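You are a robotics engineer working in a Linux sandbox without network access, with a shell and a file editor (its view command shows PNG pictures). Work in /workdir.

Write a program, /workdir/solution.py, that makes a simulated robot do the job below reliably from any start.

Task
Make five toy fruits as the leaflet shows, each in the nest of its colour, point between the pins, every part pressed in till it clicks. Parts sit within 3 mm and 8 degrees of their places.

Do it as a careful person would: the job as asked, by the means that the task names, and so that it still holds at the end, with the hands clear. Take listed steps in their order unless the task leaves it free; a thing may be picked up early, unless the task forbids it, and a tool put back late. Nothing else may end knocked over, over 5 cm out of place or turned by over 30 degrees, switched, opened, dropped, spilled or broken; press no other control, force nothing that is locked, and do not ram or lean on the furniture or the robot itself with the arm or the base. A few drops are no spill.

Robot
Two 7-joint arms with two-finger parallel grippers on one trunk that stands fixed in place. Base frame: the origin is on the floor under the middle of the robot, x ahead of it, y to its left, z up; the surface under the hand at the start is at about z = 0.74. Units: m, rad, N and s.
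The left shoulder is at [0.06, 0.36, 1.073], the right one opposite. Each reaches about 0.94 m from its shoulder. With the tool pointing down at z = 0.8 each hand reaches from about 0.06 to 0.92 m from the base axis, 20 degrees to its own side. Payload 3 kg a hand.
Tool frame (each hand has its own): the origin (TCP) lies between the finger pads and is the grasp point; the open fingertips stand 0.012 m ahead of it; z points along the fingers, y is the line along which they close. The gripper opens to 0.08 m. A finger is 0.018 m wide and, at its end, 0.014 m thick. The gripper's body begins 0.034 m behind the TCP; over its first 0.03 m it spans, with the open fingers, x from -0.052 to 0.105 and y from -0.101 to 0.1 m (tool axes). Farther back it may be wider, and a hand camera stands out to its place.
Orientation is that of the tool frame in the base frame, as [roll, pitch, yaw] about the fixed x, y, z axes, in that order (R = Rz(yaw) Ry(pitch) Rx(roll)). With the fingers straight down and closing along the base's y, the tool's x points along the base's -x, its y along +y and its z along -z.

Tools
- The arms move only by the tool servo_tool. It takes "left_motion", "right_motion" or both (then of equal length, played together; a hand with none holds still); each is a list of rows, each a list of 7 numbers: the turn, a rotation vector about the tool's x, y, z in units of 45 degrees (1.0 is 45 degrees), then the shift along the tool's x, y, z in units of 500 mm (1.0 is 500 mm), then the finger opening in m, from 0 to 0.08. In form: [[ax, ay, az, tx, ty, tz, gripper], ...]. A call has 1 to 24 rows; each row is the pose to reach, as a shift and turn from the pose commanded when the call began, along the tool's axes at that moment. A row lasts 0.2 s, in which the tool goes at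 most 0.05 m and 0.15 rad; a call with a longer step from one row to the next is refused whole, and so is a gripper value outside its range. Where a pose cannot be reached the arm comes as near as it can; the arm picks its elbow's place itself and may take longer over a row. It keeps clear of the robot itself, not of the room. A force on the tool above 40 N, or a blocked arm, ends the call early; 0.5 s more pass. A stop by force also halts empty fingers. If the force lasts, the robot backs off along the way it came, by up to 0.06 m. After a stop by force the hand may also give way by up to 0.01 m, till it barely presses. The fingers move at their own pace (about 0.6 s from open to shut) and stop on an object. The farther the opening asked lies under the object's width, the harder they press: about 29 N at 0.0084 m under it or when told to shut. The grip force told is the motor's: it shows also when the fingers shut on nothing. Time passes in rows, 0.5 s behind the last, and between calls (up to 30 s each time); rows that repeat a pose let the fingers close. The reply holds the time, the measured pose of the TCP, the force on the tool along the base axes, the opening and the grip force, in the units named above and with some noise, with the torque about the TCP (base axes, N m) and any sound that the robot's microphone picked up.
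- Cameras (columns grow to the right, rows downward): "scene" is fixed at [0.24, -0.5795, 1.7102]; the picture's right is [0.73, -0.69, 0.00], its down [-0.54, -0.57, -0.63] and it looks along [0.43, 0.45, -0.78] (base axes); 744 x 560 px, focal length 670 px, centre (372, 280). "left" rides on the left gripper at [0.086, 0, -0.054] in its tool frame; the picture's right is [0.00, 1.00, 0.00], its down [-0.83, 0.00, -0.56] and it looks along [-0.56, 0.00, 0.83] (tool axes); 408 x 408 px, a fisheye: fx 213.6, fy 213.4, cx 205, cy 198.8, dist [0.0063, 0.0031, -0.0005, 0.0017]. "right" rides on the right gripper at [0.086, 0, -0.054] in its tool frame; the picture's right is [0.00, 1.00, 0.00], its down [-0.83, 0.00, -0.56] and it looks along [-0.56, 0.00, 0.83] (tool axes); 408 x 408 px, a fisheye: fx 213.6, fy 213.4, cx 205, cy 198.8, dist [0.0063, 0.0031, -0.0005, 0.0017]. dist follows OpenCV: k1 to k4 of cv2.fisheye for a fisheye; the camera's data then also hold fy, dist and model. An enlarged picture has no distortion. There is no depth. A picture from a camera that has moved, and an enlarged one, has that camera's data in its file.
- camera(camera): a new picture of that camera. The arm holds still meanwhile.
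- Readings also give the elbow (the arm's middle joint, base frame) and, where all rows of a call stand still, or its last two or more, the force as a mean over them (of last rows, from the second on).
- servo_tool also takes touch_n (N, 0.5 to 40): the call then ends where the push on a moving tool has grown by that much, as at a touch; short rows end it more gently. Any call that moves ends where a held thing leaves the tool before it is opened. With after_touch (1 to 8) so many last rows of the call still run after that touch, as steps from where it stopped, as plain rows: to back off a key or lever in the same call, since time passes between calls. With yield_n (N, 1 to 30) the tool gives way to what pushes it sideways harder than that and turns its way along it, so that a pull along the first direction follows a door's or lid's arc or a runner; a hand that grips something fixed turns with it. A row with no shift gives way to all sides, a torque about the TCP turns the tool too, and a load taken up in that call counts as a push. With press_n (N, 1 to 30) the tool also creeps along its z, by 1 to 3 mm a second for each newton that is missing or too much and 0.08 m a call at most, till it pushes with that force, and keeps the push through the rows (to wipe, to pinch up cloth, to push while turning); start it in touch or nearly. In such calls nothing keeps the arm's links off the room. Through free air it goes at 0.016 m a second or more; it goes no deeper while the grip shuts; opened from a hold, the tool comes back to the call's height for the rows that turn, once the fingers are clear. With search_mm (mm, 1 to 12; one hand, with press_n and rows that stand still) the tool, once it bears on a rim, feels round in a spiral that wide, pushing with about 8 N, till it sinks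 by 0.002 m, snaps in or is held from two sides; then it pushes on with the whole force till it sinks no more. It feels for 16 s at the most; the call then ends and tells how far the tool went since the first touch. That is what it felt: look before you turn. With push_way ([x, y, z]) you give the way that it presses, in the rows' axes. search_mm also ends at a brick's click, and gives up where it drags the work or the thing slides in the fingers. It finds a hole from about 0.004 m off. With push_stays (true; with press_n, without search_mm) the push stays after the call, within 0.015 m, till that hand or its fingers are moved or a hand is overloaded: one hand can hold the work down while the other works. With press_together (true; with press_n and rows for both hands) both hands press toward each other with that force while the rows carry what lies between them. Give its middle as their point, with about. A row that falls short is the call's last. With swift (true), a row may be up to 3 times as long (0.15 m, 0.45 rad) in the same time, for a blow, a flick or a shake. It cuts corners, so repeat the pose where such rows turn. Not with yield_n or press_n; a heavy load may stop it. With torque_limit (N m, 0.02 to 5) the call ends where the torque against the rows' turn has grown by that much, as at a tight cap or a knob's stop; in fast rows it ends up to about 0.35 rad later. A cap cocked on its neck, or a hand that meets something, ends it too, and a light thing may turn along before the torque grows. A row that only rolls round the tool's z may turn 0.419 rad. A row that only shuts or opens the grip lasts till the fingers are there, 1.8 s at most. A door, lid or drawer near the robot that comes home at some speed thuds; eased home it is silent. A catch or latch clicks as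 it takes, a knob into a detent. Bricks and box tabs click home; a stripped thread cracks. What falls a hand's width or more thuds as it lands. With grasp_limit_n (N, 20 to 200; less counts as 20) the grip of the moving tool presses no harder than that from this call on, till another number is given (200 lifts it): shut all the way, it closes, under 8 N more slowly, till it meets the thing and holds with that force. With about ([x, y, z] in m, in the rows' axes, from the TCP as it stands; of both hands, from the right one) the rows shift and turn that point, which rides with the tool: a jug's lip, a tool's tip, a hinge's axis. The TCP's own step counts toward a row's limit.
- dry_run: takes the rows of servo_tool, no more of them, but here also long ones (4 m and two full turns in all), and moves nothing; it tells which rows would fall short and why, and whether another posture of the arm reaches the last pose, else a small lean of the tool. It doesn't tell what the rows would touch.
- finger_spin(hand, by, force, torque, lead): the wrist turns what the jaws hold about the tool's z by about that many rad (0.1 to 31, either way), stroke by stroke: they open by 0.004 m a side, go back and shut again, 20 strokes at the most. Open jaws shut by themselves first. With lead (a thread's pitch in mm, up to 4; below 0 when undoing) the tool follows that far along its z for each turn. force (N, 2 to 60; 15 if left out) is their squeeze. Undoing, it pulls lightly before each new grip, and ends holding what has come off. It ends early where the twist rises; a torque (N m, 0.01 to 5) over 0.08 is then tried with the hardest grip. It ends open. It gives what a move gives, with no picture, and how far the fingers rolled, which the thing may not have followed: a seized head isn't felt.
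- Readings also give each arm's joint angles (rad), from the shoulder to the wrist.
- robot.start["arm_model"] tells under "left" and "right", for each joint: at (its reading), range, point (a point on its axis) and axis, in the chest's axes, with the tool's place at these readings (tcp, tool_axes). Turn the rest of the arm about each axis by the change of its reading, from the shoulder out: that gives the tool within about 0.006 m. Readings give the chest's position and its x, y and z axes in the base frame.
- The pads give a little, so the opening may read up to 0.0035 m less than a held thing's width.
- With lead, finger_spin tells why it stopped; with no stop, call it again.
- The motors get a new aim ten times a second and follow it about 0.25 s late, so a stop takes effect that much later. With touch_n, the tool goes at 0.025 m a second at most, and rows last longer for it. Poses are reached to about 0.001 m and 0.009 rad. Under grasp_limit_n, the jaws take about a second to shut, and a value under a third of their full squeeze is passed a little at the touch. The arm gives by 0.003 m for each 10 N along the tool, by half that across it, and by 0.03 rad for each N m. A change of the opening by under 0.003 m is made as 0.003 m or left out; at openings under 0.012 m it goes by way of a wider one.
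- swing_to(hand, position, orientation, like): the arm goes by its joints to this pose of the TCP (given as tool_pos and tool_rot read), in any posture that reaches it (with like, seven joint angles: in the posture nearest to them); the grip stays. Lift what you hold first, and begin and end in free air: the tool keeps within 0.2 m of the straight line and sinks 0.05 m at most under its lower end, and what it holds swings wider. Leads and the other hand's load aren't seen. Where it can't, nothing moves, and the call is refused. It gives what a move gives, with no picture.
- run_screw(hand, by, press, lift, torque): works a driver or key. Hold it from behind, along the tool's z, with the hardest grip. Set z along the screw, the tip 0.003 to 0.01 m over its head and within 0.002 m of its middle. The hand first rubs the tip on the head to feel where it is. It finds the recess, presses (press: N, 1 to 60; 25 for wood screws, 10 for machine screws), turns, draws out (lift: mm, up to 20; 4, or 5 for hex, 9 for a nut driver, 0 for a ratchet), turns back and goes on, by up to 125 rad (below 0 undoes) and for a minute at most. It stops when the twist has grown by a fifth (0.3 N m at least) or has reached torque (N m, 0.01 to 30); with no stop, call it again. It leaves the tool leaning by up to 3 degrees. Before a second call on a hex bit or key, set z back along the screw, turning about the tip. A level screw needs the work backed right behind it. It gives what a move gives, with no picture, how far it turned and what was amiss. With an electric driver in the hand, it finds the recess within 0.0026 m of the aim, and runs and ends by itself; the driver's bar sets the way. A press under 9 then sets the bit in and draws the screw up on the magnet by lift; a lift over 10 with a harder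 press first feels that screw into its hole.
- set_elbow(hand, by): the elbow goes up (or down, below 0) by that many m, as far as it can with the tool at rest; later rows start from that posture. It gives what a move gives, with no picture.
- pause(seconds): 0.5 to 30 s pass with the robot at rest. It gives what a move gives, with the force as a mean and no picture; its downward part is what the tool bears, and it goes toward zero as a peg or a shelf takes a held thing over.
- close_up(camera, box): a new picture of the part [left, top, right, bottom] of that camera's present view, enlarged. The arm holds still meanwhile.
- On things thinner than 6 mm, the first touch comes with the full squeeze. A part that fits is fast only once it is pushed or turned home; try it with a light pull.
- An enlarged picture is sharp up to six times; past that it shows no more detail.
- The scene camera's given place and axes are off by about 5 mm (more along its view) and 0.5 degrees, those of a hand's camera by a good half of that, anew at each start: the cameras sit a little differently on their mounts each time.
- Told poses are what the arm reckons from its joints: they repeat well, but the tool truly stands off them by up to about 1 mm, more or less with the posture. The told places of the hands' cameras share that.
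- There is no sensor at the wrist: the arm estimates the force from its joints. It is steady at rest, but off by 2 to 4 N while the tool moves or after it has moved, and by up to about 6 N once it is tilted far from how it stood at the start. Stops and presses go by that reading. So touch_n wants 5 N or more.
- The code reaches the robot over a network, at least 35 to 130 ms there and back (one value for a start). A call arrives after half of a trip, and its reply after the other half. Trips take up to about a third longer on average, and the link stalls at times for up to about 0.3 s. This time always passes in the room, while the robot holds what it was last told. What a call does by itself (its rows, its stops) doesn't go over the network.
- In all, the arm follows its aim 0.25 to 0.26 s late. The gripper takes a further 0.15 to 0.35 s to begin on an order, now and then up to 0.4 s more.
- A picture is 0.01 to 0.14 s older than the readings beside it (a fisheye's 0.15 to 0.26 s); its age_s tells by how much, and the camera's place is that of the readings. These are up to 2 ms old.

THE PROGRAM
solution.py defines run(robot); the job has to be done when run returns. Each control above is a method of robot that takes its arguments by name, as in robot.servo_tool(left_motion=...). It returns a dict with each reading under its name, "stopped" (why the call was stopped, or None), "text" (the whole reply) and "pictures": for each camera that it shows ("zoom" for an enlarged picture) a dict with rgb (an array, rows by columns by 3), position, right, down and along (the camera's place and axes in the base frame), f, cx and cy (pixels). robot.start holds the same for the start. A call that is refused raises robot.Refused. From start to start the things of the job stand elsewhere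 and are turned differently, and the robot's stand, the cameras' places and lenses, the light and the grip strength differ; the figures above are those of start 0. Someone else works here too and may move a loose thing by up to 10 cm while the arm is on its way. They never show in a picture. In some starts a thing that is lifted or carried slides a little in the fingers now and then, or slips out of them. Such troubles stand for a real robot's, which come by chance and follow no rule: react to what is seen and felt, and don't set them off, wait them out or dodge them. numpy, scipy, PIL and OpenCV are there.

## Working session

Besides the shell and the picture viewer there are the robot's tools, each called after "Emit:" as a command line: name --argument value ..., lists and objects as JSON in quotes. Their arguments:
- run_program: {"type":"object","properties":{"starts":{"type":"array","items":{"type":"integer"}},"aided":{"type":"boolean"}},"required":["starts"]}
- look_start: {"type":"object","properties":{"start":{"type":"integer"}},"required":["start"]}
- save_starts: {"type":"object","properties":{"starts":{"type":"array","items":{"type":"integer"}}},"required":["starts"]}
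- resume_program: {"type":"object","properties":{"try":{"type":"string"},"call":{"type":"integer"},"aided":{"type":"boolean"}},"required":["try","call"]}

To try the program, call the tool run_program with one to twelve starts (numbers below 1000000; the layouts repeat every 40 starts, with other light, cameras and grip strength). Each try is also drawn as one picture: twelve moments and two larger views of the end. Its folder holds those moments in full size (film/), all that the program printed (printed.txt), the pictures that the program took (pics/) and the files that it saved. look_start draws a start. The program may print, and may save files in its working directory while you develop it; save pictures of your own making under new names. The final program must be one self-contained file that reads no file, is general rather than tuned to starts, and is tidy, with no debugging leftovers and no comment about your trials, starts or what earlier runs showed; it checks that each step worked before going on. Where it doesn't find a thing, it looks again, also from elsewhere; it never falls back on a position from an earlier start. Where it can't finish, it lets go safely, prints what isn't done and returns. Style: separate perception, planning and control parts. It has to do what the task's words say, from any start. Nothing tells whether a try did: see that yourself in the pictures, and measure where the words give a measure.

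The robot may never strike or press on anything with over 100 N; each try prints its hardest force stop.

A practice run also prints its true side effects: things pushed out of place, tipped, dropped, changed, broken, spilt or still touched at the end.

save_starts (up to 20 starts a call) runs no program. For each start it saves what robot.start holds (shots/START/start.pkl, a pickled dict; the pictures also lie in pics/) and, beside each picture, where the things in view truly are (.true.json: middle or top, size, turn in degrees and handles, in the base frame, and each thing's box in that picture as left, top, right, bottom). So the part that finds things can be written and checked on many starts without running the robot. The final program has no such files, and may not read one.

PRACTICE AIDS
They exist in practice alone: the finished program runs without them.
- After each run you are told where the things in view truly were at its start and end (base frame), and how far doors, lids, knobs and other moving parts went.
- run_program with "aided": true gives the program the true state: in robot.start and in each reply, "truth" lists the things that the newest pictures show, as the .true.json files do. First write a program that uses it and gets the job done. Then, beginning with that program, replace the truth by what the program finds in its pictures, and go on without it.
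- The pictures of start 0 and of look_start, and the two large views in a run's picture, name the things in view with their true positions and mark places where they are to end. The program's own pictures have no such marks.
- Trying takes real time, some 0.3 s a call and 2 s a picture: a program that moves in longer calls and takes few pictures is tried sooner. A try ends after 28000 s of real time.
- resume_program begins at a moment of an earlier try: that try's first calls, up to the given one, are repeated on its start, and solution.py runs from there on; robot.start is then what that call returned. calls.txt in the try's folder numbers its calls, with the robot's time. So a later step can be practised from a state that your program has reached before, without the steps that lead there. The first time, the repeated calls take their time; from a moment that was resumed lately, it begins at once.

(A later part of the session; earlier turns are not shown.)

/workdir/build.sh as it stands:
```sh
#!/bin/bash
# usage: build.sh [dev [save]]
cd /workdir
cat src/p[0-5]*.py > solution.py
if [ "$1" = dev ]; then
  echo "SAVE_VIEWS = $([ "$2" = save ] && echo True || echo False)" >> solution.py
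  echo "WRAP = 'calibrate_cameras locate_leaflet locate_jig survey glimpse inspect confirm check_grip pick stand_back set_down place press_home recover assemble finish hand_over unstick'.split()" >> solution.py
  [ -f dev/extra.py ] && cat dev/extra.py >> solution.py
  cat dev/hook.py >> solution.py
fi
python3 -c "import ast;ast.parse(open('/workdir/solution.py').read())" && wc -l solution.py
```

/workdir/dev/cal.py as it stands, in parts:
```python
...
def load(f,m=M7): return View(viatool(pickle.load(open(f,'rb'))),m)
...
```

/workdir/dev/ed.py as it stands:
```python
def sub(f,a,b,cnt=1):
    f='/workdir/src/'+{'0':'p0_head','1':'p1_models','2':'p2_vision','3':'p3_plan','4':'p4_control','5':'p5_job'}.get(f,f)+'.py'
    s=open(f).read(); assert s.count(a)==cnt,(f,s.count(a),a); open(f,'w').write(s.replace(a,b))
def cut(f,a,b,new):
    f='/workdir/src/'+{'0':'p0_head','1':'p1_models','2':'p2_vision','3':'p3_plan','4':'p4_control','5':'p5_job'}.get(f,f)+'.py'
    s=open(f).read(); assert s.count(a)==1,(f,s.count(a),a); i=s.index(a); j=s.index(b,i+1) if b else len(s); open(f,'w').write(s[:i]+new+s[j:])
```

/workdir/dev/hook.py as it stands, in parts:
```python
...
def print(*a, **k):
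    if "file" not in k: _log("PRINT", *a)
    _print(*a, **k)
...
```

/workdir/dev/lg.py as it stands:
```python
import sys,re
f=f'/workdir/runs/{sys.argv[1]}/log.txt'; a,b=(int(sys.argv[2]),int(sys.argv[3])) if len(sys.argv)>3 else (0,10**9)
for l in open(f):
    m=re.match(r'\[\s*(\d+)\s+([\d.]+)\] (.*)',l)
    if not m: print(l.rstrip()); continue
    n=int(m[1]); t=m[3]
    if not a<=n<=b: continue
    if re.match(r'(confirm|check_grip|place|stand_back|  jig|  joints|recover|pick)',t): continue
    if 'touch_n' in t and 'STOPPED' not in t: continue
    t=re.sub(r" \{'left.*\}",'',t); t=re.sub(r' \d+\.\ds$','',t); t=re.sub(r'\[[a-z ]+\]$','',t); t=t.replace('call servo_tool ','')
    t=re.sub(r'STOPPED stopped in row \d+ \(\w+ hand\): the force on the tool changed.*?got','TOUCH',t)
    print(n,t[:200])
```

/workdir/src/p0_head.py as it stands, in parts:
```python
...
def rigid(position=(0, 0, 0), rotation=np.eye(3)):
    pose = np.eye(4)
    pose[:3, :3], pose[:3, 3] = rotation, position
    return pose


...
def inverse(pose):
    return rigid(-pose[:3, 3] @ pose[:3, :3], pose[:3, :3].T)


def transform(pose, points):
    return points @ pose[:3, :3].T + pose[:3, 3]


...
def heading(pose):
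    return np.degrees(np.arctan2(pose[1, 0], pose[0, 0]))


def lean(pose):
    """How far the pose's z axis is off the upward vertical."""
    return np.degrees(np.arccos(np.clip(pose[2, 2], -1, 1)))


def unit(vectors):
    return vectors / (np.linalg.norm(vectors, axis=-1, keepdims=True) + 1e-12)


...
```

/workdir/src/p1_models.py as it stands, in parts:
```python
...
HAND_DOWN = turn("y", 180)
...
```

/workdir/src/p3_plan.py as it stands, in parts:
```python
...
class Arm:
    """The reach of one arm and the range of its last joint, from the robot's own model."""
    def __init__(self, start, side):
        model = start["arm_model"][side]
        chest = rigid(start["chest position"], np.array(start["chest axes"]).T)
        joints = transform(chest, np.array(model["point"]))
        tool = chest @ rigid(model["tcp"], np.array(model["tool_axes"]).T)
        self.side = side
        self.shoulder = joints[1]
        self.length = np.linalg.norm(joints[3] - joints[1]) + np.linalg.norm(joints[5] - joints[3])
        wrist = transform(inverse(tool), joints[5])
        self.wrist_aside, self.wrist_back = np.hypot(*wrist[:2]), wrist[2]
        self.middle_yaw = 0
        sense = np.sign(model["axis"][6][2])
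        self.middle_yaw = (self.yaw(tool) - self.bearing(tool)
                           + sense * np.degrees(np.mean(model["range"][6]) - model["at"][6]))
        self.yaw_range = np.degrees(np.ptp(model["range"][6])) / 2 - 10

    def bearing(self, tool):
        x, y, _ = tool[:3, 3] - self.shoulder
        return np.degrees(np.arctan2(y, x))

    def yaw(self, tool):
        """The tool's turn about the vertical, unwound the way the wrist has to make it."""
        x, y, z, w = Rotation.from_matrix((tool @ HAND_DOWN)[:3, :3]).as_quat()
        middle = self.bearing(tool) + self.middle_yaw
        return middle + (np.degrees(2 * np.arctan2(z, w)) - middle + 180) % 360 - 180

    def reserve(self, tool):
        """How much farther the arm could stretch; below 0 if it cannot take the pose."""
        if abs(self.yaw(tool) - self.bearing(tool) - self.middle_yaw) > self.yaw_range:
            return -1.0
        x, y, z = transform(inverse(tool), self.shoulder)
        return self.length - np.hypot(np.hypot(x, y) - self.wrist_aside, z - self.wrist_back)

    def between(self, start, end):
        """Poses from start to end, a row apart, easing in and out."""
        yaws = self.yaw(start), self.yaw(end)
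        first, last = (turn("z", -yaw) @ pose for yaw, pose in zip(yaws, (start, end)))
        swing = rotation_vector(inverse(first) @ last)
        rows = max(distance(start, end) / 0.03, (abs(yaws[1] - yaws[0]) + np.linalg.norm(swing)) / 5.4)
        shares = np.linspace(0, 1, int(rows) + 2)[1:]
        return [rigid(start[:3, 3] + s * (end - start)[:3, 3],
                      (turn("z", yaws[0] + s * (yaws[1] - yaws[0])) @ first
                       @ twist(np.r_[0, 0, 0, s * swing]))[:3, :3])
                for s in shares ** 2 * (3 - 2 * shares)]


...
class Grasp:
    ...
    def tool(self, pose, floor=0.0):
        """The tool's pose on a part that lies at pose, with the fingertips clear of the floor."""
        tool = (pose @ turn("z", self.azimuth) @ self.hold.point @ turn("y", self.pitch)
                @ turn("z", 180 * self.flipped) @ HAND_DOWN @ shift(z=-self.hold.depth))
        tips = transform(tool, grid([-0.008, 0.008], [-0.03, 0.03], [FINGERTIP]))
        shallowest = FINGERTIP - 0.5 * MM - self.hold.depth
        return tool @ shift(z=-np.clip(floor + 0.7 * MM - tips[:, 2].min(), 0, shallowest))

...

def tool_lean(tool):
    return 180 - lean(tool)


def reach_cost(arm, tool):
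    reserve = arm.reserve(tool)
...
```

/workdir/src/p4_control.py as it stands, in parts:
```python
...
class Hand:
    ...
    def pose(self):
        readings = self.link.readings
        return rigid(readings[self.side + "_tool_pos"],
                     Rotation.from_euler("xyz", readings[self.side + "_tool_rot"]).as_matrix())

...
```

```bash
cd /workdir && grep "   v " runs/037_start8/log.txt | cut -c1-330 | sed -n '3,20p'
```

```text
[   4  456.3]    v right 3 [0. 0. 0. 0. 0. 0. 0.] [0.6035, -0.0111, 0.8285] [3.121, 0.016, -3.002] [0.723, 0.625, -0.162, 1.852, 0.175, 0.656, 0.316] 
[   5  457.9]    v left 3 [0.   0.   0.   0.   0.   0.   0.03] [0.4205, 0.4501, 1.0005] [3.138, -0.002, 3.137] [-0.077, -0.452, -0.171, 2.721, -0.103, 0.871, -0.169] 
[   6  461.7]    v right 16 [-1.82 -0.11  0.15  0.24  0.05 -0.12  0.  ] [0.4795, -0.0051, 0.8866] [1.686, -0.005, -3.133] [-0.197, 0.532, 0.592, 2.325, 1.749, 1.091, -1.276] 
[   7  463.3]    v right 5 [-0.15 -0.01 -0.01  0.02  0.01 -0.    0.  ] [0.4704, -0.005, 0.8897] [1.572, 0.005, 3.14] [-0.23, 0.576, 0.597, 2.342, 1.768, 1.196, -1.354] 
[   8  467.7]    v left 16 [ 0.33  0.87 -0.87 -0.06 -0.33  0.1   0.03] [0.4484, 0.2837, 0.9501] [3.136, -0.714, -2.428] [0.017, 0.054, -0.024, 2.34, 0.447, 1.354, 0.469] 
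[   9  471.5]    v left 16 [ 1.01  1.01 -0.46  0.08 -0.34  0.22  0.03] [0.483, 0.0878, 0.8917] [-3.088, -1.56, -1.633] [-0.003, 0.461, 0.168, 2.388, 1.679, 1.45, 0.288] 
[  10  472.9]    v left 4 [ 0.01  0.01 -0.   -0.    0.    0.01  0.03] [0.4808, 0.0846, 0.8905] [-2.257, -1.569, -2.455] [-0.002, 0.466, 0.173, 2.393, 1.695, 1.452, 0.274] 
[  12  477.2]    v left 16 [-1.11  0.03 -0.05 -0.    0.    0.02  0.03] [0.4799, 0.0764, 0.8882] [0.668, -1.526, 0.028] [0.07, 0.812, 0.162, 1.761, 0.937, 1.878, 0.559] 
[  13  479.8]    v left 16 [-2.48 -0.06 -0.24 -0.01 -0.03  0.02  0.03] [0.4812, 0.068, 0.8875] [0.67, -1.482, -0.974] [0.367, 1.501, 0.325, 0.476, 0.291, 2.763, 0.646] 
[  16  482.9]    v left 4 [-0.   -0.    0.    0.    0.   -0.08  0.03] [0.4811, 0.068, 0.8879] [0.651, -1.477, -0.955] [0.319, 1.515, 0.473, 0.49, 0.204, 2.751, 0.714] 
[  17  483.6]    v left 4 [ 0.   -0.    0.   -0.    0.   -0.08  0.03] [0.4811, 0.0679, 0.8879] [0.647, -1.476, -0.949] [0.319, 1.515, 0.473, 0.49, 0.204, 2.751, 0.714] 
[  18  484.4]    v left 4 [ 0.   -0.    0.   -0.    0.   -0.08  0.03] [0.4811, 0.0679, 0.8879] [0.647, -1.476, -0.949] [0.319, 1.515, 0.473, 0.49, 0.204, 2.751, 0.714] 
```

```bash
cd /workdir && cat > /tmp/t.py <<'EOF'
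import sys,json; sys.path.insert(0,'/workdir/dev')
from lib import *
st=pickle.load(open('shots/8/start.pkl','rb'))
for side in ('left','right'):
    a=Arm(st,side); print(side,a.middle_yaw,a.yaw_range,st['arm_model'][side]['at'][6],st['arm_model'][side]['axis'][6], st[side+'_joint angles'])
a=Arm(st,'left')
T=rigid([0.4808, 0.0846, 0.8905],Rotation.from_euler('xyz',[-2.257, -1.569, -2.455]).as_matrix())
print(T,a.yaw(T),a.bearing(T))
EOF
python3 /tmp/t.py
```

```text
left -44.46926272701343 154.00000153147607 0.05568 [0.0008, 0.0, 1.0] [0.045, -0.536, 0.019, 2.615, 0.01, 1.065, 0.056]
right 44.86586873214259 154.00000153147607 0.59935 [-0.0004, -0.0004, -1.0] [0.524, -0.033, 0.077, 2.292, 0.003, 0.885, 0.599]
[[-0.   -1.    0.    0.48]
 [-0.   -0.   -1.    0.08]
 [ 1.   -0.   -0.    0.89]
 [ 0.    0.    0.    1.  ]] 89.94270593600726 -33.216331754183834
```

```bash
cd /workdir/dev && python3 - <<'EOF'
from ed import *
cut('3','        self.middle_yaw = 0\n','    def between(','''        sense = np.sign(model["axis"][6][2])
        self.middle_yaw = (heading(tool @ HAND_DOWN) - self.bearing(tool)
                           + sense * np.degrees(np.mean(model["range"][6]) - model["at"][6]))
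        self.yaw_range = np.degrees(np.ptp(model["range"][6])) / 2 - 10

    def bearing(self, tool):
        x, y, _ = tool[:3, 3] - self.shoulder
        return np.degrees(np.arctan2(y, x))

    def easiest_yaw(self, tool):
        """The middle of the wrist's range; a tool that lies nearly level is turned by the forearm."""
        return self.bearing(tool) + self.middle_yaw if tool_lean(tool) < 65 else 0

    def yaw(self, tool):
        """The tool's turn about the vertical, unwound the way the wrist has to make it."""
        x, y, z, w = Rotation.from_matrix((tool @ HAND_DOWN)[:3, :3]).as_quat()
        middle = self.easiest_yaw(tool)
        return middle + (np.degrees(2 * np.arctan2(z, w)) - middle + 180) % 360 - 180

    def reserve(self, tool):
        """How much farther the arm could stretch; below 0 if it cannot take the pose."""
        if abs(self.yaw(tool) - self.easiest_yaw(tool)) > self.yaw_range:
            return -1.0
        x, y, z = transform(inverse(tool), self.shoulder)
        return self.length - np.hypot(np.hypot(x, y) - self.wrist_aside, z - self.wrist_back)

''')
sub('3','''def tool_lean(tool):
    return 180 - lean(tool)


''','')
sub('0','''def unit(vectors):''','''def tool_lean(tool):
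    return 180 - lean(tool)


def unit(vectors):''')
EOF
cp x_stuck.py extra.py; cd .. && ./build.sh dev; python3 - <<'EOF'
import pickle,glob,numpy as np
for f in sorted(glob.glob('/workdir/shots/*/start.pkl')):
    s=pickle.load(open(f,'rb')); print(f.split('/')[-2], s['left_tool_rot'], s['right_tool_rot'], end=' | ')
EOF
```

```text
1731 solution.py
0 [-3.141, 0.0, 3.142] [3.142, 0.0, -3.14] | 1 [3.142, 0.0, 3.141] [3.14, 0.0, 3.138] | 10 [3.14, -0.001, -3.139] [-3.142, 0.0, -3.141] | 11 [-3.14, 0.0, -3.141] [-3.14, 0.0, 3.141] | 12 [-3.141, 0.0, -3.142] [3.142, 0.0, -3.142] | 13 [3.142, 0.0, -3.142] [-3.141, 0.0, -3.142] | 14 [3.141, 0.0, -3.141] [-3.141, 0.0, 3.141] | 15 [-3.14, 0.002, 3.142] [3.141, 0.0, 3.142] | 16 [-3.141, 0.0, 3.141] [3.141, 0.0, 3.14] | 17 [3.14, 0.0, 3.138] [-3.141, 0.0, -3.141] | 18 [-3.14, 0.0, -3.14] [-3.142, 0.0, 3.141] | 19 [3.14, 0.0, -3.14] [3.14, -0.002, 3.14] | 2 [-3.141, 0.0, -3.138] [-3.142, 0.0, 3.142] | 3 [3.141, 0.0, -3.142] [3.141, 0.0, 3.139] | 4 [-3.141, 0.0, 3.141] [-3.141, 0.0, 3.142] | 5 [-3.138, -0.003, -3.14] [-3.142, 0.0, 3.14] | 6 [-3.141, 0.0, 3.141] [3.141, 0.0, -3.14] | 7 [-3.141, 0.0, -3.142] [3.142, 0.0, 3.14] | 8 [3.141, 0.0, -3.142] [3.141, 0.0, -3.141] | 9 [-3.14, 0.0, 3.14] [3.141, -0.001, 3.141] | 
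```

Emit:
resume_program --try "031_start8" --call 368 --aided true

```text
start 8: the program ran to its end; ended at 589 s after 109 calls; force stops 1, the hardest at 62 N; side effects: none; picture: runs/038_start8/film.png
truly, at the start (base frame, m): orange back shell middle [0.578, 0.181, 0.752], turned -52.0 degrees; dark leaf sprig middle [0.747, -0.056, 0.758], turned -86.0 degrees; orange face shell middle [0.655, -0.436, 0.768], turned -122.0 degrees; yellow back shell middle [0.71, 0.144, 0.752], turned -92.0 degrees; dark leaf sprig middle [0.748, -0.116, 0.758], turned -97.0 degrees; yellow face shell middle [0.711, -0.476, 0.768], turned -67.0 degrees; red back shell middle [0.596, 0.123, 0.752], turned -7.0 degrees; dark leaf sprig middle [0.748, -0.18, 0.758], turned -88.0 degrees; red face shell middle [0.593, -0.419, 0.768], turned -92.0 degrees; purple back shell middle [0.684, 0.203, 0.752], turned 83.0 degrees; dark leaf sprig middle [0.749, -0.243, 0.758], turned -82.0 degrees; purple face shell middle [0.589, -0.487, 0.768], turned -152.0 degrees; green back shell middle [0.643, 0.159, 0.752], turned -137.0 degrees; dark leaf sprig middle [0.749, -0.303, 0.758], turned -93.0 degrees; green face shell middle [0.653, -0.499, 0.768], turned -87.0 degrees; small steel tray middle [0.639, 0.161, 0.747], turned 13.0 degrees
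truly, at the end (base frame, m): orange back shell middle [0.628, -0.01, 0.762], turned -90.0 degrees; dark leaf sprig middle [0.704, -0.07, 0.742], turned -34.0 degrees; yellow back shell middle [0.71, 0.144, 0.752], turned -92.0 degrees; dark leaf sprig middle [0.606, -0.134, 0.767], turned -90.0 degrees; yellow face shell middle [0.711, -0.476, 0.768], turned -67.0 degrees; red back shell middle [0.628, -0.134, 0.762], turned -90.0 degrees; dark leaf sprig middle [0.498, -0.02, 0.742], turned 162.0 degrees; purple back shell middle [0.684, 0.203, 0.752], turned 83.0 degrees; dark leaf sprig middle [0.749, -0.243, 0.758], turned -82.0 degrees; green back shell middle [0.643, 0.159, 0.752], turned -137.0 degrees; dark leaf sprig middle [0.605, -0.01, 0.771], turned -89.0 degrees; small steel tray middle [0.639, 0.161, 0.747], turned 13.0 degrees; sprig rest middle [0.748, -0.179, 0.748], turned -90.0 degrees; leaflet middle [0.948, -0.102, 0.873], turned -94.0 degrees; blender jug middle [0.565, 0.75, 0.776], turned -90.0 degrees
the right arm stopped in row 3 (left hand): the force on the tool passed its limit at 62 N (the readings are from after the stop); the commanded pose is now the measured one
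calls 109 time 589.0
```

```bash
cd /workdir && python3 dev/lg.py 038_start8 | cut -c1-150 | head -60
```

```text
3   find1 sprig leaf q0.00 (604.1,-9.8,770.7) h0.0 l0.0 ERR [ -8.5 -10.8 -56.3] yaw 2.0 
4 hand_over right
11   find1 sprig leaf q0.28 (480.8,-1.4,885.8) h0.1 l89.7 ERR [ 0.2  1.6 -2.2] yaw 28.1 
11   find1 sprig leaf q0.73 (479.5,-2.7,887.6) h2.8 l74.5 ERR [-1.1  0.3 -0.3] yaw 30.8 
11   slide d[-0.2 -1.6  2.9] r[-15.6   4.   -9. ] 0.0344
18    {} STOPPED stopped in row 3 (left hand): the force on the tool passed its limit at 62 N (the readings are from after the stop); the commanded po
18 PRINT the right arm stopped in row 3 (left hand): the force on the tool passed its limit at 62 N (the readings are from after the stop); the comman
19    call pause {'seconds': 1.5}  [] [-0.3, -4.8, -1.0] [0.4649, -0.0264, 0.8904] 0.0499
21 assemble sprig orange
21 survey 
21 glimpse   
34   find1 face red q0.95 (589.4,-418.7,759.4) h-3.0 l1.8 ERR [ 0.   0.1 -8.7] yaw -1.0 
35   find1 back red q0.76 (625.3,-133.1,769.3) h-0.8 l3.2 ERR [0.9 0.9 7.2] yaw -0.8 
36   find1 back red q0.00 (898.8,-223.8,760.0) h0.0 l0.0 ERR [274.4 -89.8  -2. ] yaw 0.0 
37   find1 face orange q0.98 (650.8,-434.1,760.6) h-32.5 l1.1 ERR [-1.2 -0.  -7.5] yaw -0.5 
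38   find1 back orange q0.00 (902.2,-178.0,760.0) h0.0 l0.0 ERR [ 277.8 -168.    -2. ] yaw 0.0 
39   find1 face yellow q0.99 (707.2,-477.6,759.6) h22.3 l0.9 ERR [-0.5 -0.2 -8.5] yaw -0.7 
40   find1 back yellow q0.00 (900.5,-200.9,760.0) h0.0 l0.0 ERR [ 194.1 -344.9    8. ] yaw 2.0 
41   find1 back yellow q0.78 (708.6,148.4,756.6) h-2.4 l3.2 ERR [2.2 4.3 4.6] yaw -0.4 
42   find1 face green q0.88 (648.9,-499.1,760.2) h2.1 l1.3 ERR [-0.5  0.  -7.9] yaw -0.9 
43   find1 back green q0.75 (637.8,152.4,767.5) h-50.9 l6.9 ERR [-2.9 -9.4 15.4] yaw -3.9 
44   find1 back green q0.00 (895.1,-270.1,760.0) h0.0 l0.0 ERR [ 255.7 -429.1    8. ] yaw 47.0 
45   find1 sprig leaf q0.82 (604.4,-136.1,771.4) h1.6 l37.8 ERR [-2.1 -2.1  4.1] yaw 1.6 
46   find1 sprig leaf q0.87 (496.9,-22.6,744.6) h-108.4 l5.6 ERR [-0.9 -2.   2.6] yaw -0.4 
47   find1 sprig leaf q0.96 (748.4,-303.1,759.0) h-2.7 l5.5 ERR [-1.2 -0.   1. ] yaw 0.3 
48   find1 sprig leaf q0.93 (748.7,-242.6,758.2) h8.4 l5.9 ERR [-0.9  0.4  0.1] yaw 0.4 
49   find1 sprig leaf q0.85 (703.7,-69.5,742.6) h56.1 l4.3 ERR [-0.6 -0.   0.6] yaw 0.1 
50   find1 face purple q0.95 (588.0,-485.5,756.8) h-62.6 l0.9 ERR [  0.6  -1.7 -11.2] yaw -0.6 
51   find1 back purple q0.44 (678.6,189.0,758.4) h11.9 l10.4 ERR [ -1.9 -13.3   7. ] yaw -161.1 
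51 glimpse   
61   find1 back red q0.83 (625.9,-137.9,766.2) h0.1 l2.0 ERR [ 1.5 -3.9  4.1] yaw 0.1 
62   find1 back red q0.00 (898.2,-265.0,760.0) h0.0 l0.0 ERR [ 273.8 -131.    -2. ] yaw 0.0 
63   find1 back orange q0.00 (901.4,-218.7,760.0) h0.0 l0.0 ERR [ 277.  -208.7   -2. ] yaw 0.0 
64   find1 back yellow q0.90 (705.7,144.2,759.7) h-2.0 l0.3 ERR [-0.7  0.   7.7] yaw -0.0 
65   find1 back yellow q0.00 (899.6,-241.3,760.0) h0.0 l0.0 ERR [ 193.2 -385.3    8. ] yaw 2.0 
66   find1 back green q0.88 (640.2,161.7,759.8) h-47.0 l0.2 ERR [-0.4  0.1  7.8] yaw 0.0 
67   find1 back green q0.00 (894.4,-310.9,760.0) h0.0 l0.0 ERR [ 255.  -469.9    8. ] yaw 47.0 
68   find1 sprig leaf q0.89 (496.6,-18.4,745.9) h-108.3 l6.6 ERR [-1.2  2.2  3.8] yaw -0.3 
69   find1 sprig leaf q0.89 (496.7,-18.6,745.5) h-108.2 l6.7 ERR [-1.2  2.   3.4] yaw -0.2 
70   find1 sprig leaf q0.86 (702.9,-68.2,742.6) h55.5 l5.1 ERR [-1.5  1.3  0.5] yaw -0.5 
71   find1 back purple q0.81 (686.3,203.2,758.9) h172.8 l0.3 ERR [-1.3  0.6  6.9] yaw -0.2 
71 inspect sprig 
80   find3 sprig leaf q0.88 (749.7,-302.8,758.0) h-2.5 l5.8 ERR [ 0.1  0.2 -0. ] yaw 0.5 
80 PLAN sprig at (749.7,-302.8,758.0) h-2.5 l5.8: right LEAF_HOLD az0 p0  -> seat cost 9
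84   find1 sprig leaf q0.99 (749.6,-302.8,757.7) h-2.7 l5.6 ERR [ 0.   0.2 -0.4] yaw 0.3 
85   find1 sprig leaf q0.94 (749.0,-242.2,758.3) h8.3 l5.9 ERR [-0.5  0.7  0.2] yaw 0.3 
91   grip d[-9.9  0.1  5.2] r[ -0.1 179.8  -0.1] 0.0382
93   seat orange q0.99 (624.1,-9.8,769.7) h0.0 l0.0 -> (624.6,-10.1,770.1) h0.3 l0.1 ERR [ 0.2 -0.1  8.1] yaw 0.3 
94   find1 sprig leaf q0.93 (632.7,-10.2,823.9) h0.0 l0.2 ERR [-0.9 -0.2 -0.1] yaw 0.0 
94   find1 sprig leaf q0.83 (632.8,-10.3,823.9) h-0.1 l0.8 ERR [-0.8 -0.3 -0.1] yaw -0.1 
94   slide d[-0.5 -0.1  0.8] r[ 0. -0. -0.] 0.0382
101   find1 sprig leaf q0.95 (604.6,-10.3,772.0) h0.9 l0.6 ERR [-1.  -0.4  0. ] yaw -0.1 
101 press_home sprig 
107    {'press_n': 16}  ['heard: snap'] [-6.3, -3.7, 16.4] [0.6085, -0.0104, 0.7856] 0.0
109 END cpu 14.535056836
```

```bash
cd /workdir && ls && cat build.sh && wc -l src/*.py && cat src/p0*.py src/p1*.py
```

```text
build.sh
dev
pics
runs
shots
solution.py
src
src_v1
start0
#!/bin/bash
# usage: build.sh [dev [save]]
cd /workdir
cat src/p[0-5]*.py > solution.py
if [ "$1" = dev ]; then
  echo "SAVE_VIEWS = $([ "$2" = save ] && echo True || echo False)" >> solution.py
  echo "WRAP = 'calibrate_cameras locate_leaflet locate_jig survey glimpse inspect confirm check_grip pick stand_back set_down place press_home recover assemble finish hand_over unstick'.split()" >> solution.py
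  [ -f dev/extra.py ] && cat dev/extra.py >> solution.py
  cat dev/hook.py >> solution.py
fi
python3 -c "import ast;ast.parse(open('/workdir/solution.py').read())" && wc -l solution.py
   83 src/p0_head.py
   87 src/p1_models.py
  395 src/p2_vision.py
  453 src/p3_plan.py
  163 src/p4_control.py
  400 src/p5_job.py
 1581 total
"""Assemble five toy fruits (back shell, leaf sprig, face shell) in the nests of a jig.

The file has three parts. Perception fits shape models to the pictures of the hand
cameras, planning chooses arms and grasps, and control carries the steps out and checks
them. Poses are 4 x 4 matrices in the base frame; lengths are in m, angles in degrees.
"""
import copy
import itertools
from dataclasses import dataclass

import cv2
import numpy as np
from scipy.ndimage import gaussian_filter1d
from scipy.optimize import linear_sum_assignment
from scipy.signal import lfilter
from scipy.spatial import cKDTree
from scipy.spatial.transform import Rotation

MM = 0.001


# ---------------------------------------------------------------------------------------
# Geometry
# ---------------------------------------------------------------------------------------

def rigid(position=(0, 0, 0), rotation=np.eye(3)):
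    pose = np.eye(4)
    pose[:3, :3], pose[:3, 3] = rotation, position
    return pose


def shift(x=0.0, y=0.0, z=0.0):
    return rigid((x, y, z))


def turn(axis, degrees):
    return rigid(rotation=Rotation.from_euler(axis, degrees, degrees=True).as_matrix())


def twist(six):
    """The pose for a shift in mm followed by a rotation vector in degrees."""
    return rigid(six[:3] * MM, cv2.Rodrigues(np.radians(six[3:]))[0])


def inverse(pose):
    return rigid(-pose[:3, 3] @ pose[:3, :3], pose[:3, :3].T)


def transform(pose, points):
    return points @ pose[:3, :3].T + pose[:3, 3]


def rotation_vector(pose):
    return Rotation.from_matrix(pose[:3, :3]).as_rotvec(degrees=True)


def distance(a, b):
    return np.linalg.norm(a[:3, 3] - b[:3, 3])


def angle(a, b):
    return np.linalg.norm(rotation_vector(inverse(a) @ b))


def heading(pose):
    return np.degrees(np.arctan2(pose[1, 0], pose[0, 0]))


def lean(pose):
    """How far the pose's z axis is off the upward vertical."""
    return np.degrees(np.arccos(np.clip(pose[2, 2], -1, 1)))


def tool_lean(tool):
    return 180 - lean(tool)


def unit(vectors):
    return vectors / (np.linalg.norm(vectors, axis=-1, keepdims=True) + 1e-12)


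def grid(*axes):
    return np.stack(np.meshgrid(*axes, indexing="ij"), -1).reshape(-1, len(axes))


# ---------------------------------------------------------------------------------------
# Shapes of the parts, the jig and the hand
#
# A part's frame has x toward the fruit's point and z up as the part lies in the finished
# fruit. A shell's origin is the middle of its round rim; a sprig's lies between its stems.
# ---------------------------------------------------------------------------------------

SHELL_RADIUS = 17.1 * MM
TABLE_Z = 0.74
LABEL_Z = TABLE_Z + 12 * MM
PART_Z = TABLE_Z + 20 * MM
WORK_X, WORK_Y = (0.3, 1.0), (-0.7, 0.5)
LEAFLET_SIZE, LEAFLET_LEAN = (0.42, 0.3), 28.5
NEST_PITCH = 62 * MM
NEST_FROM_LABEL = shift(44.5 * MM, 0, 18 * MM)
SEAT_ON_BACK = {"sprig": shift(-20 * MM, 0, 1 * MM), "face": shift(0, 0, 1.3 * MM)}

HAND_DOWN = turn("y", 180)
CAMERA_MOUNT = shift(0.086, 0, -0.054) @ turn("y", -34.2) @ turn("z", 90)
FINGERTIP = 12 * MM


def shell_points(hollow_up):
    """Surface points of a half shell: a sphere drawn out to a point, with two notches."""
    def profile(azimuth):
        cone = np.arccos(17 / 23.8)
        flank = 17 / np.cos(np.clip(cone - np.abs(azimuth), 0, None))
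        return np.minimum(flank, 23.2)

    along, around = grid(np.radians(np.arange(0, 180.1, 0.75)),
                         np.radians(np.arange(0, 180.1, 1.0))).T
    rim = np.c_[np.cos(along), np.sin(along)] * profile(along)[:, None]
    points = np.c_[rim[:, 0], rim[:, 1] * np.cos(around), rim[:, 1] * np.sin(around)]
    edge = points[points[:, 2] < 1e-6]
    rings = [edge * (1 - inset / 17) for inset in np.linspace(0, 2, 7)]
    if hollow_up:
        points[:, 2] = np.minimum(points[:, 2], 15.7)
        rings += [edge * (1 - inset / 17) - [0, 0, lip]
                  for inset, lip in grid([0.8, 1.4, 2.0], [0.4, 0.8])]
    else:
        groove = 0.64 * np.exp(-(points[:, 1] / 1.9) ** 2) * np.clip(points[:, 2] / 5, 0, 1)
        points *= (1 - groove / 17)[:, None]
    points = np.vstack([points] + rings)

    sin, cos = np.sin(np.radians(24)), np.cos(np.radians(24))
    across = np.abs(points[:, 1]) * cos + points[:, 0] * sin
    depth = np.maximum(points[:, 2], 0) + 1e-3
    widen = np.maximum(3.4 / np.hypot(across, depth) - 1, 0) * (points[:, 0] < 0)
    points += widen[:, None] * np.c_[across * sin, across * cos * np.sign(points[:, 1]),
                                     depth * (points[:, 2] >= 0)]
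    return points * [1, 1, -1 if hollow_up else 1] * SHELL_RADIUS / 17


def sprig_points():
    """Surface points of a sprig: a U-shaped stalk with a leaf at each end."""
    knots = np.array([[9.43, 0, 3.3], [9.09, 3.03, 3.22], [6.98, 5.59, 2.71], [1.79, 7.88, 2.01]])
    x, y, radius = (np.interp(np.linspace(0, 3, 60), range(4), k) for k in knots.T)
    tangent = unit(gaussian_filter1d(np.c_[x, y], 5, axis=0, order=1, mode="nearest"))
    tangent[0] = 0, 1
    ring = np.linspace(0, 2 * np.pi, 100, endpoint=False)[:, None]
    stalk = np.stack([x + radius * tangent[:, 1] * np.cos(ring),
                      y - radius * tangent[:, 0] * np.cos(ring), radius * np.sin(ring)], -1)

    t = np.linspace(0, 1, 90)
    width = np.interp(t, np.linspace(0, 1, 8), [1.89, 3.8, 5.07, 5.46, 4.9, 3.57, 1.9, 0.15])
    root, tip = np.r_[knots[3, :2], 0], np.array([-14.33, 19.82, -0.29])
    side = unit(np.cross(tip - root, [0, 0, 1]))
    leaf = root + t[:, None] * (tip - root) + (width * np.cos(ring))[..., None] * side
    leaf[..., 2] += 5.4 * t * (1 - t) + 1.46 * np.sqrt(width / 5) * np.sin(ring)
    half = np.vstack([stalk.reshape(-1, 3), leaf.reshape(-1, 3)])
    return np.vstack([half, half * [1, -1, 1]]) * MM


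def finger_clouds(opening):
    """Corner points of each finger in the tool's frame, with a margin."""
    tip = grid([-0.010, 0.010], [-0.002, 0.015], [-0.007, 0.013])
    root = grid([-0.013, 0.013], [0.015, 0.03], [-0.034])
    corners = np.vstack([tip, root]) + [0, opening / 2, 0]
    return [corners, corners * [1, -1, 1]]


def thin_out(points, spacing):
    """One point for each cell of a grid: the one that lies farthest out."""
    points = points[np.argsort(-np.linalg.norm(points, axis=1))]
    return points[np.unique(np.round(points / spacing), axis=0, return_index=True)[1]]
```

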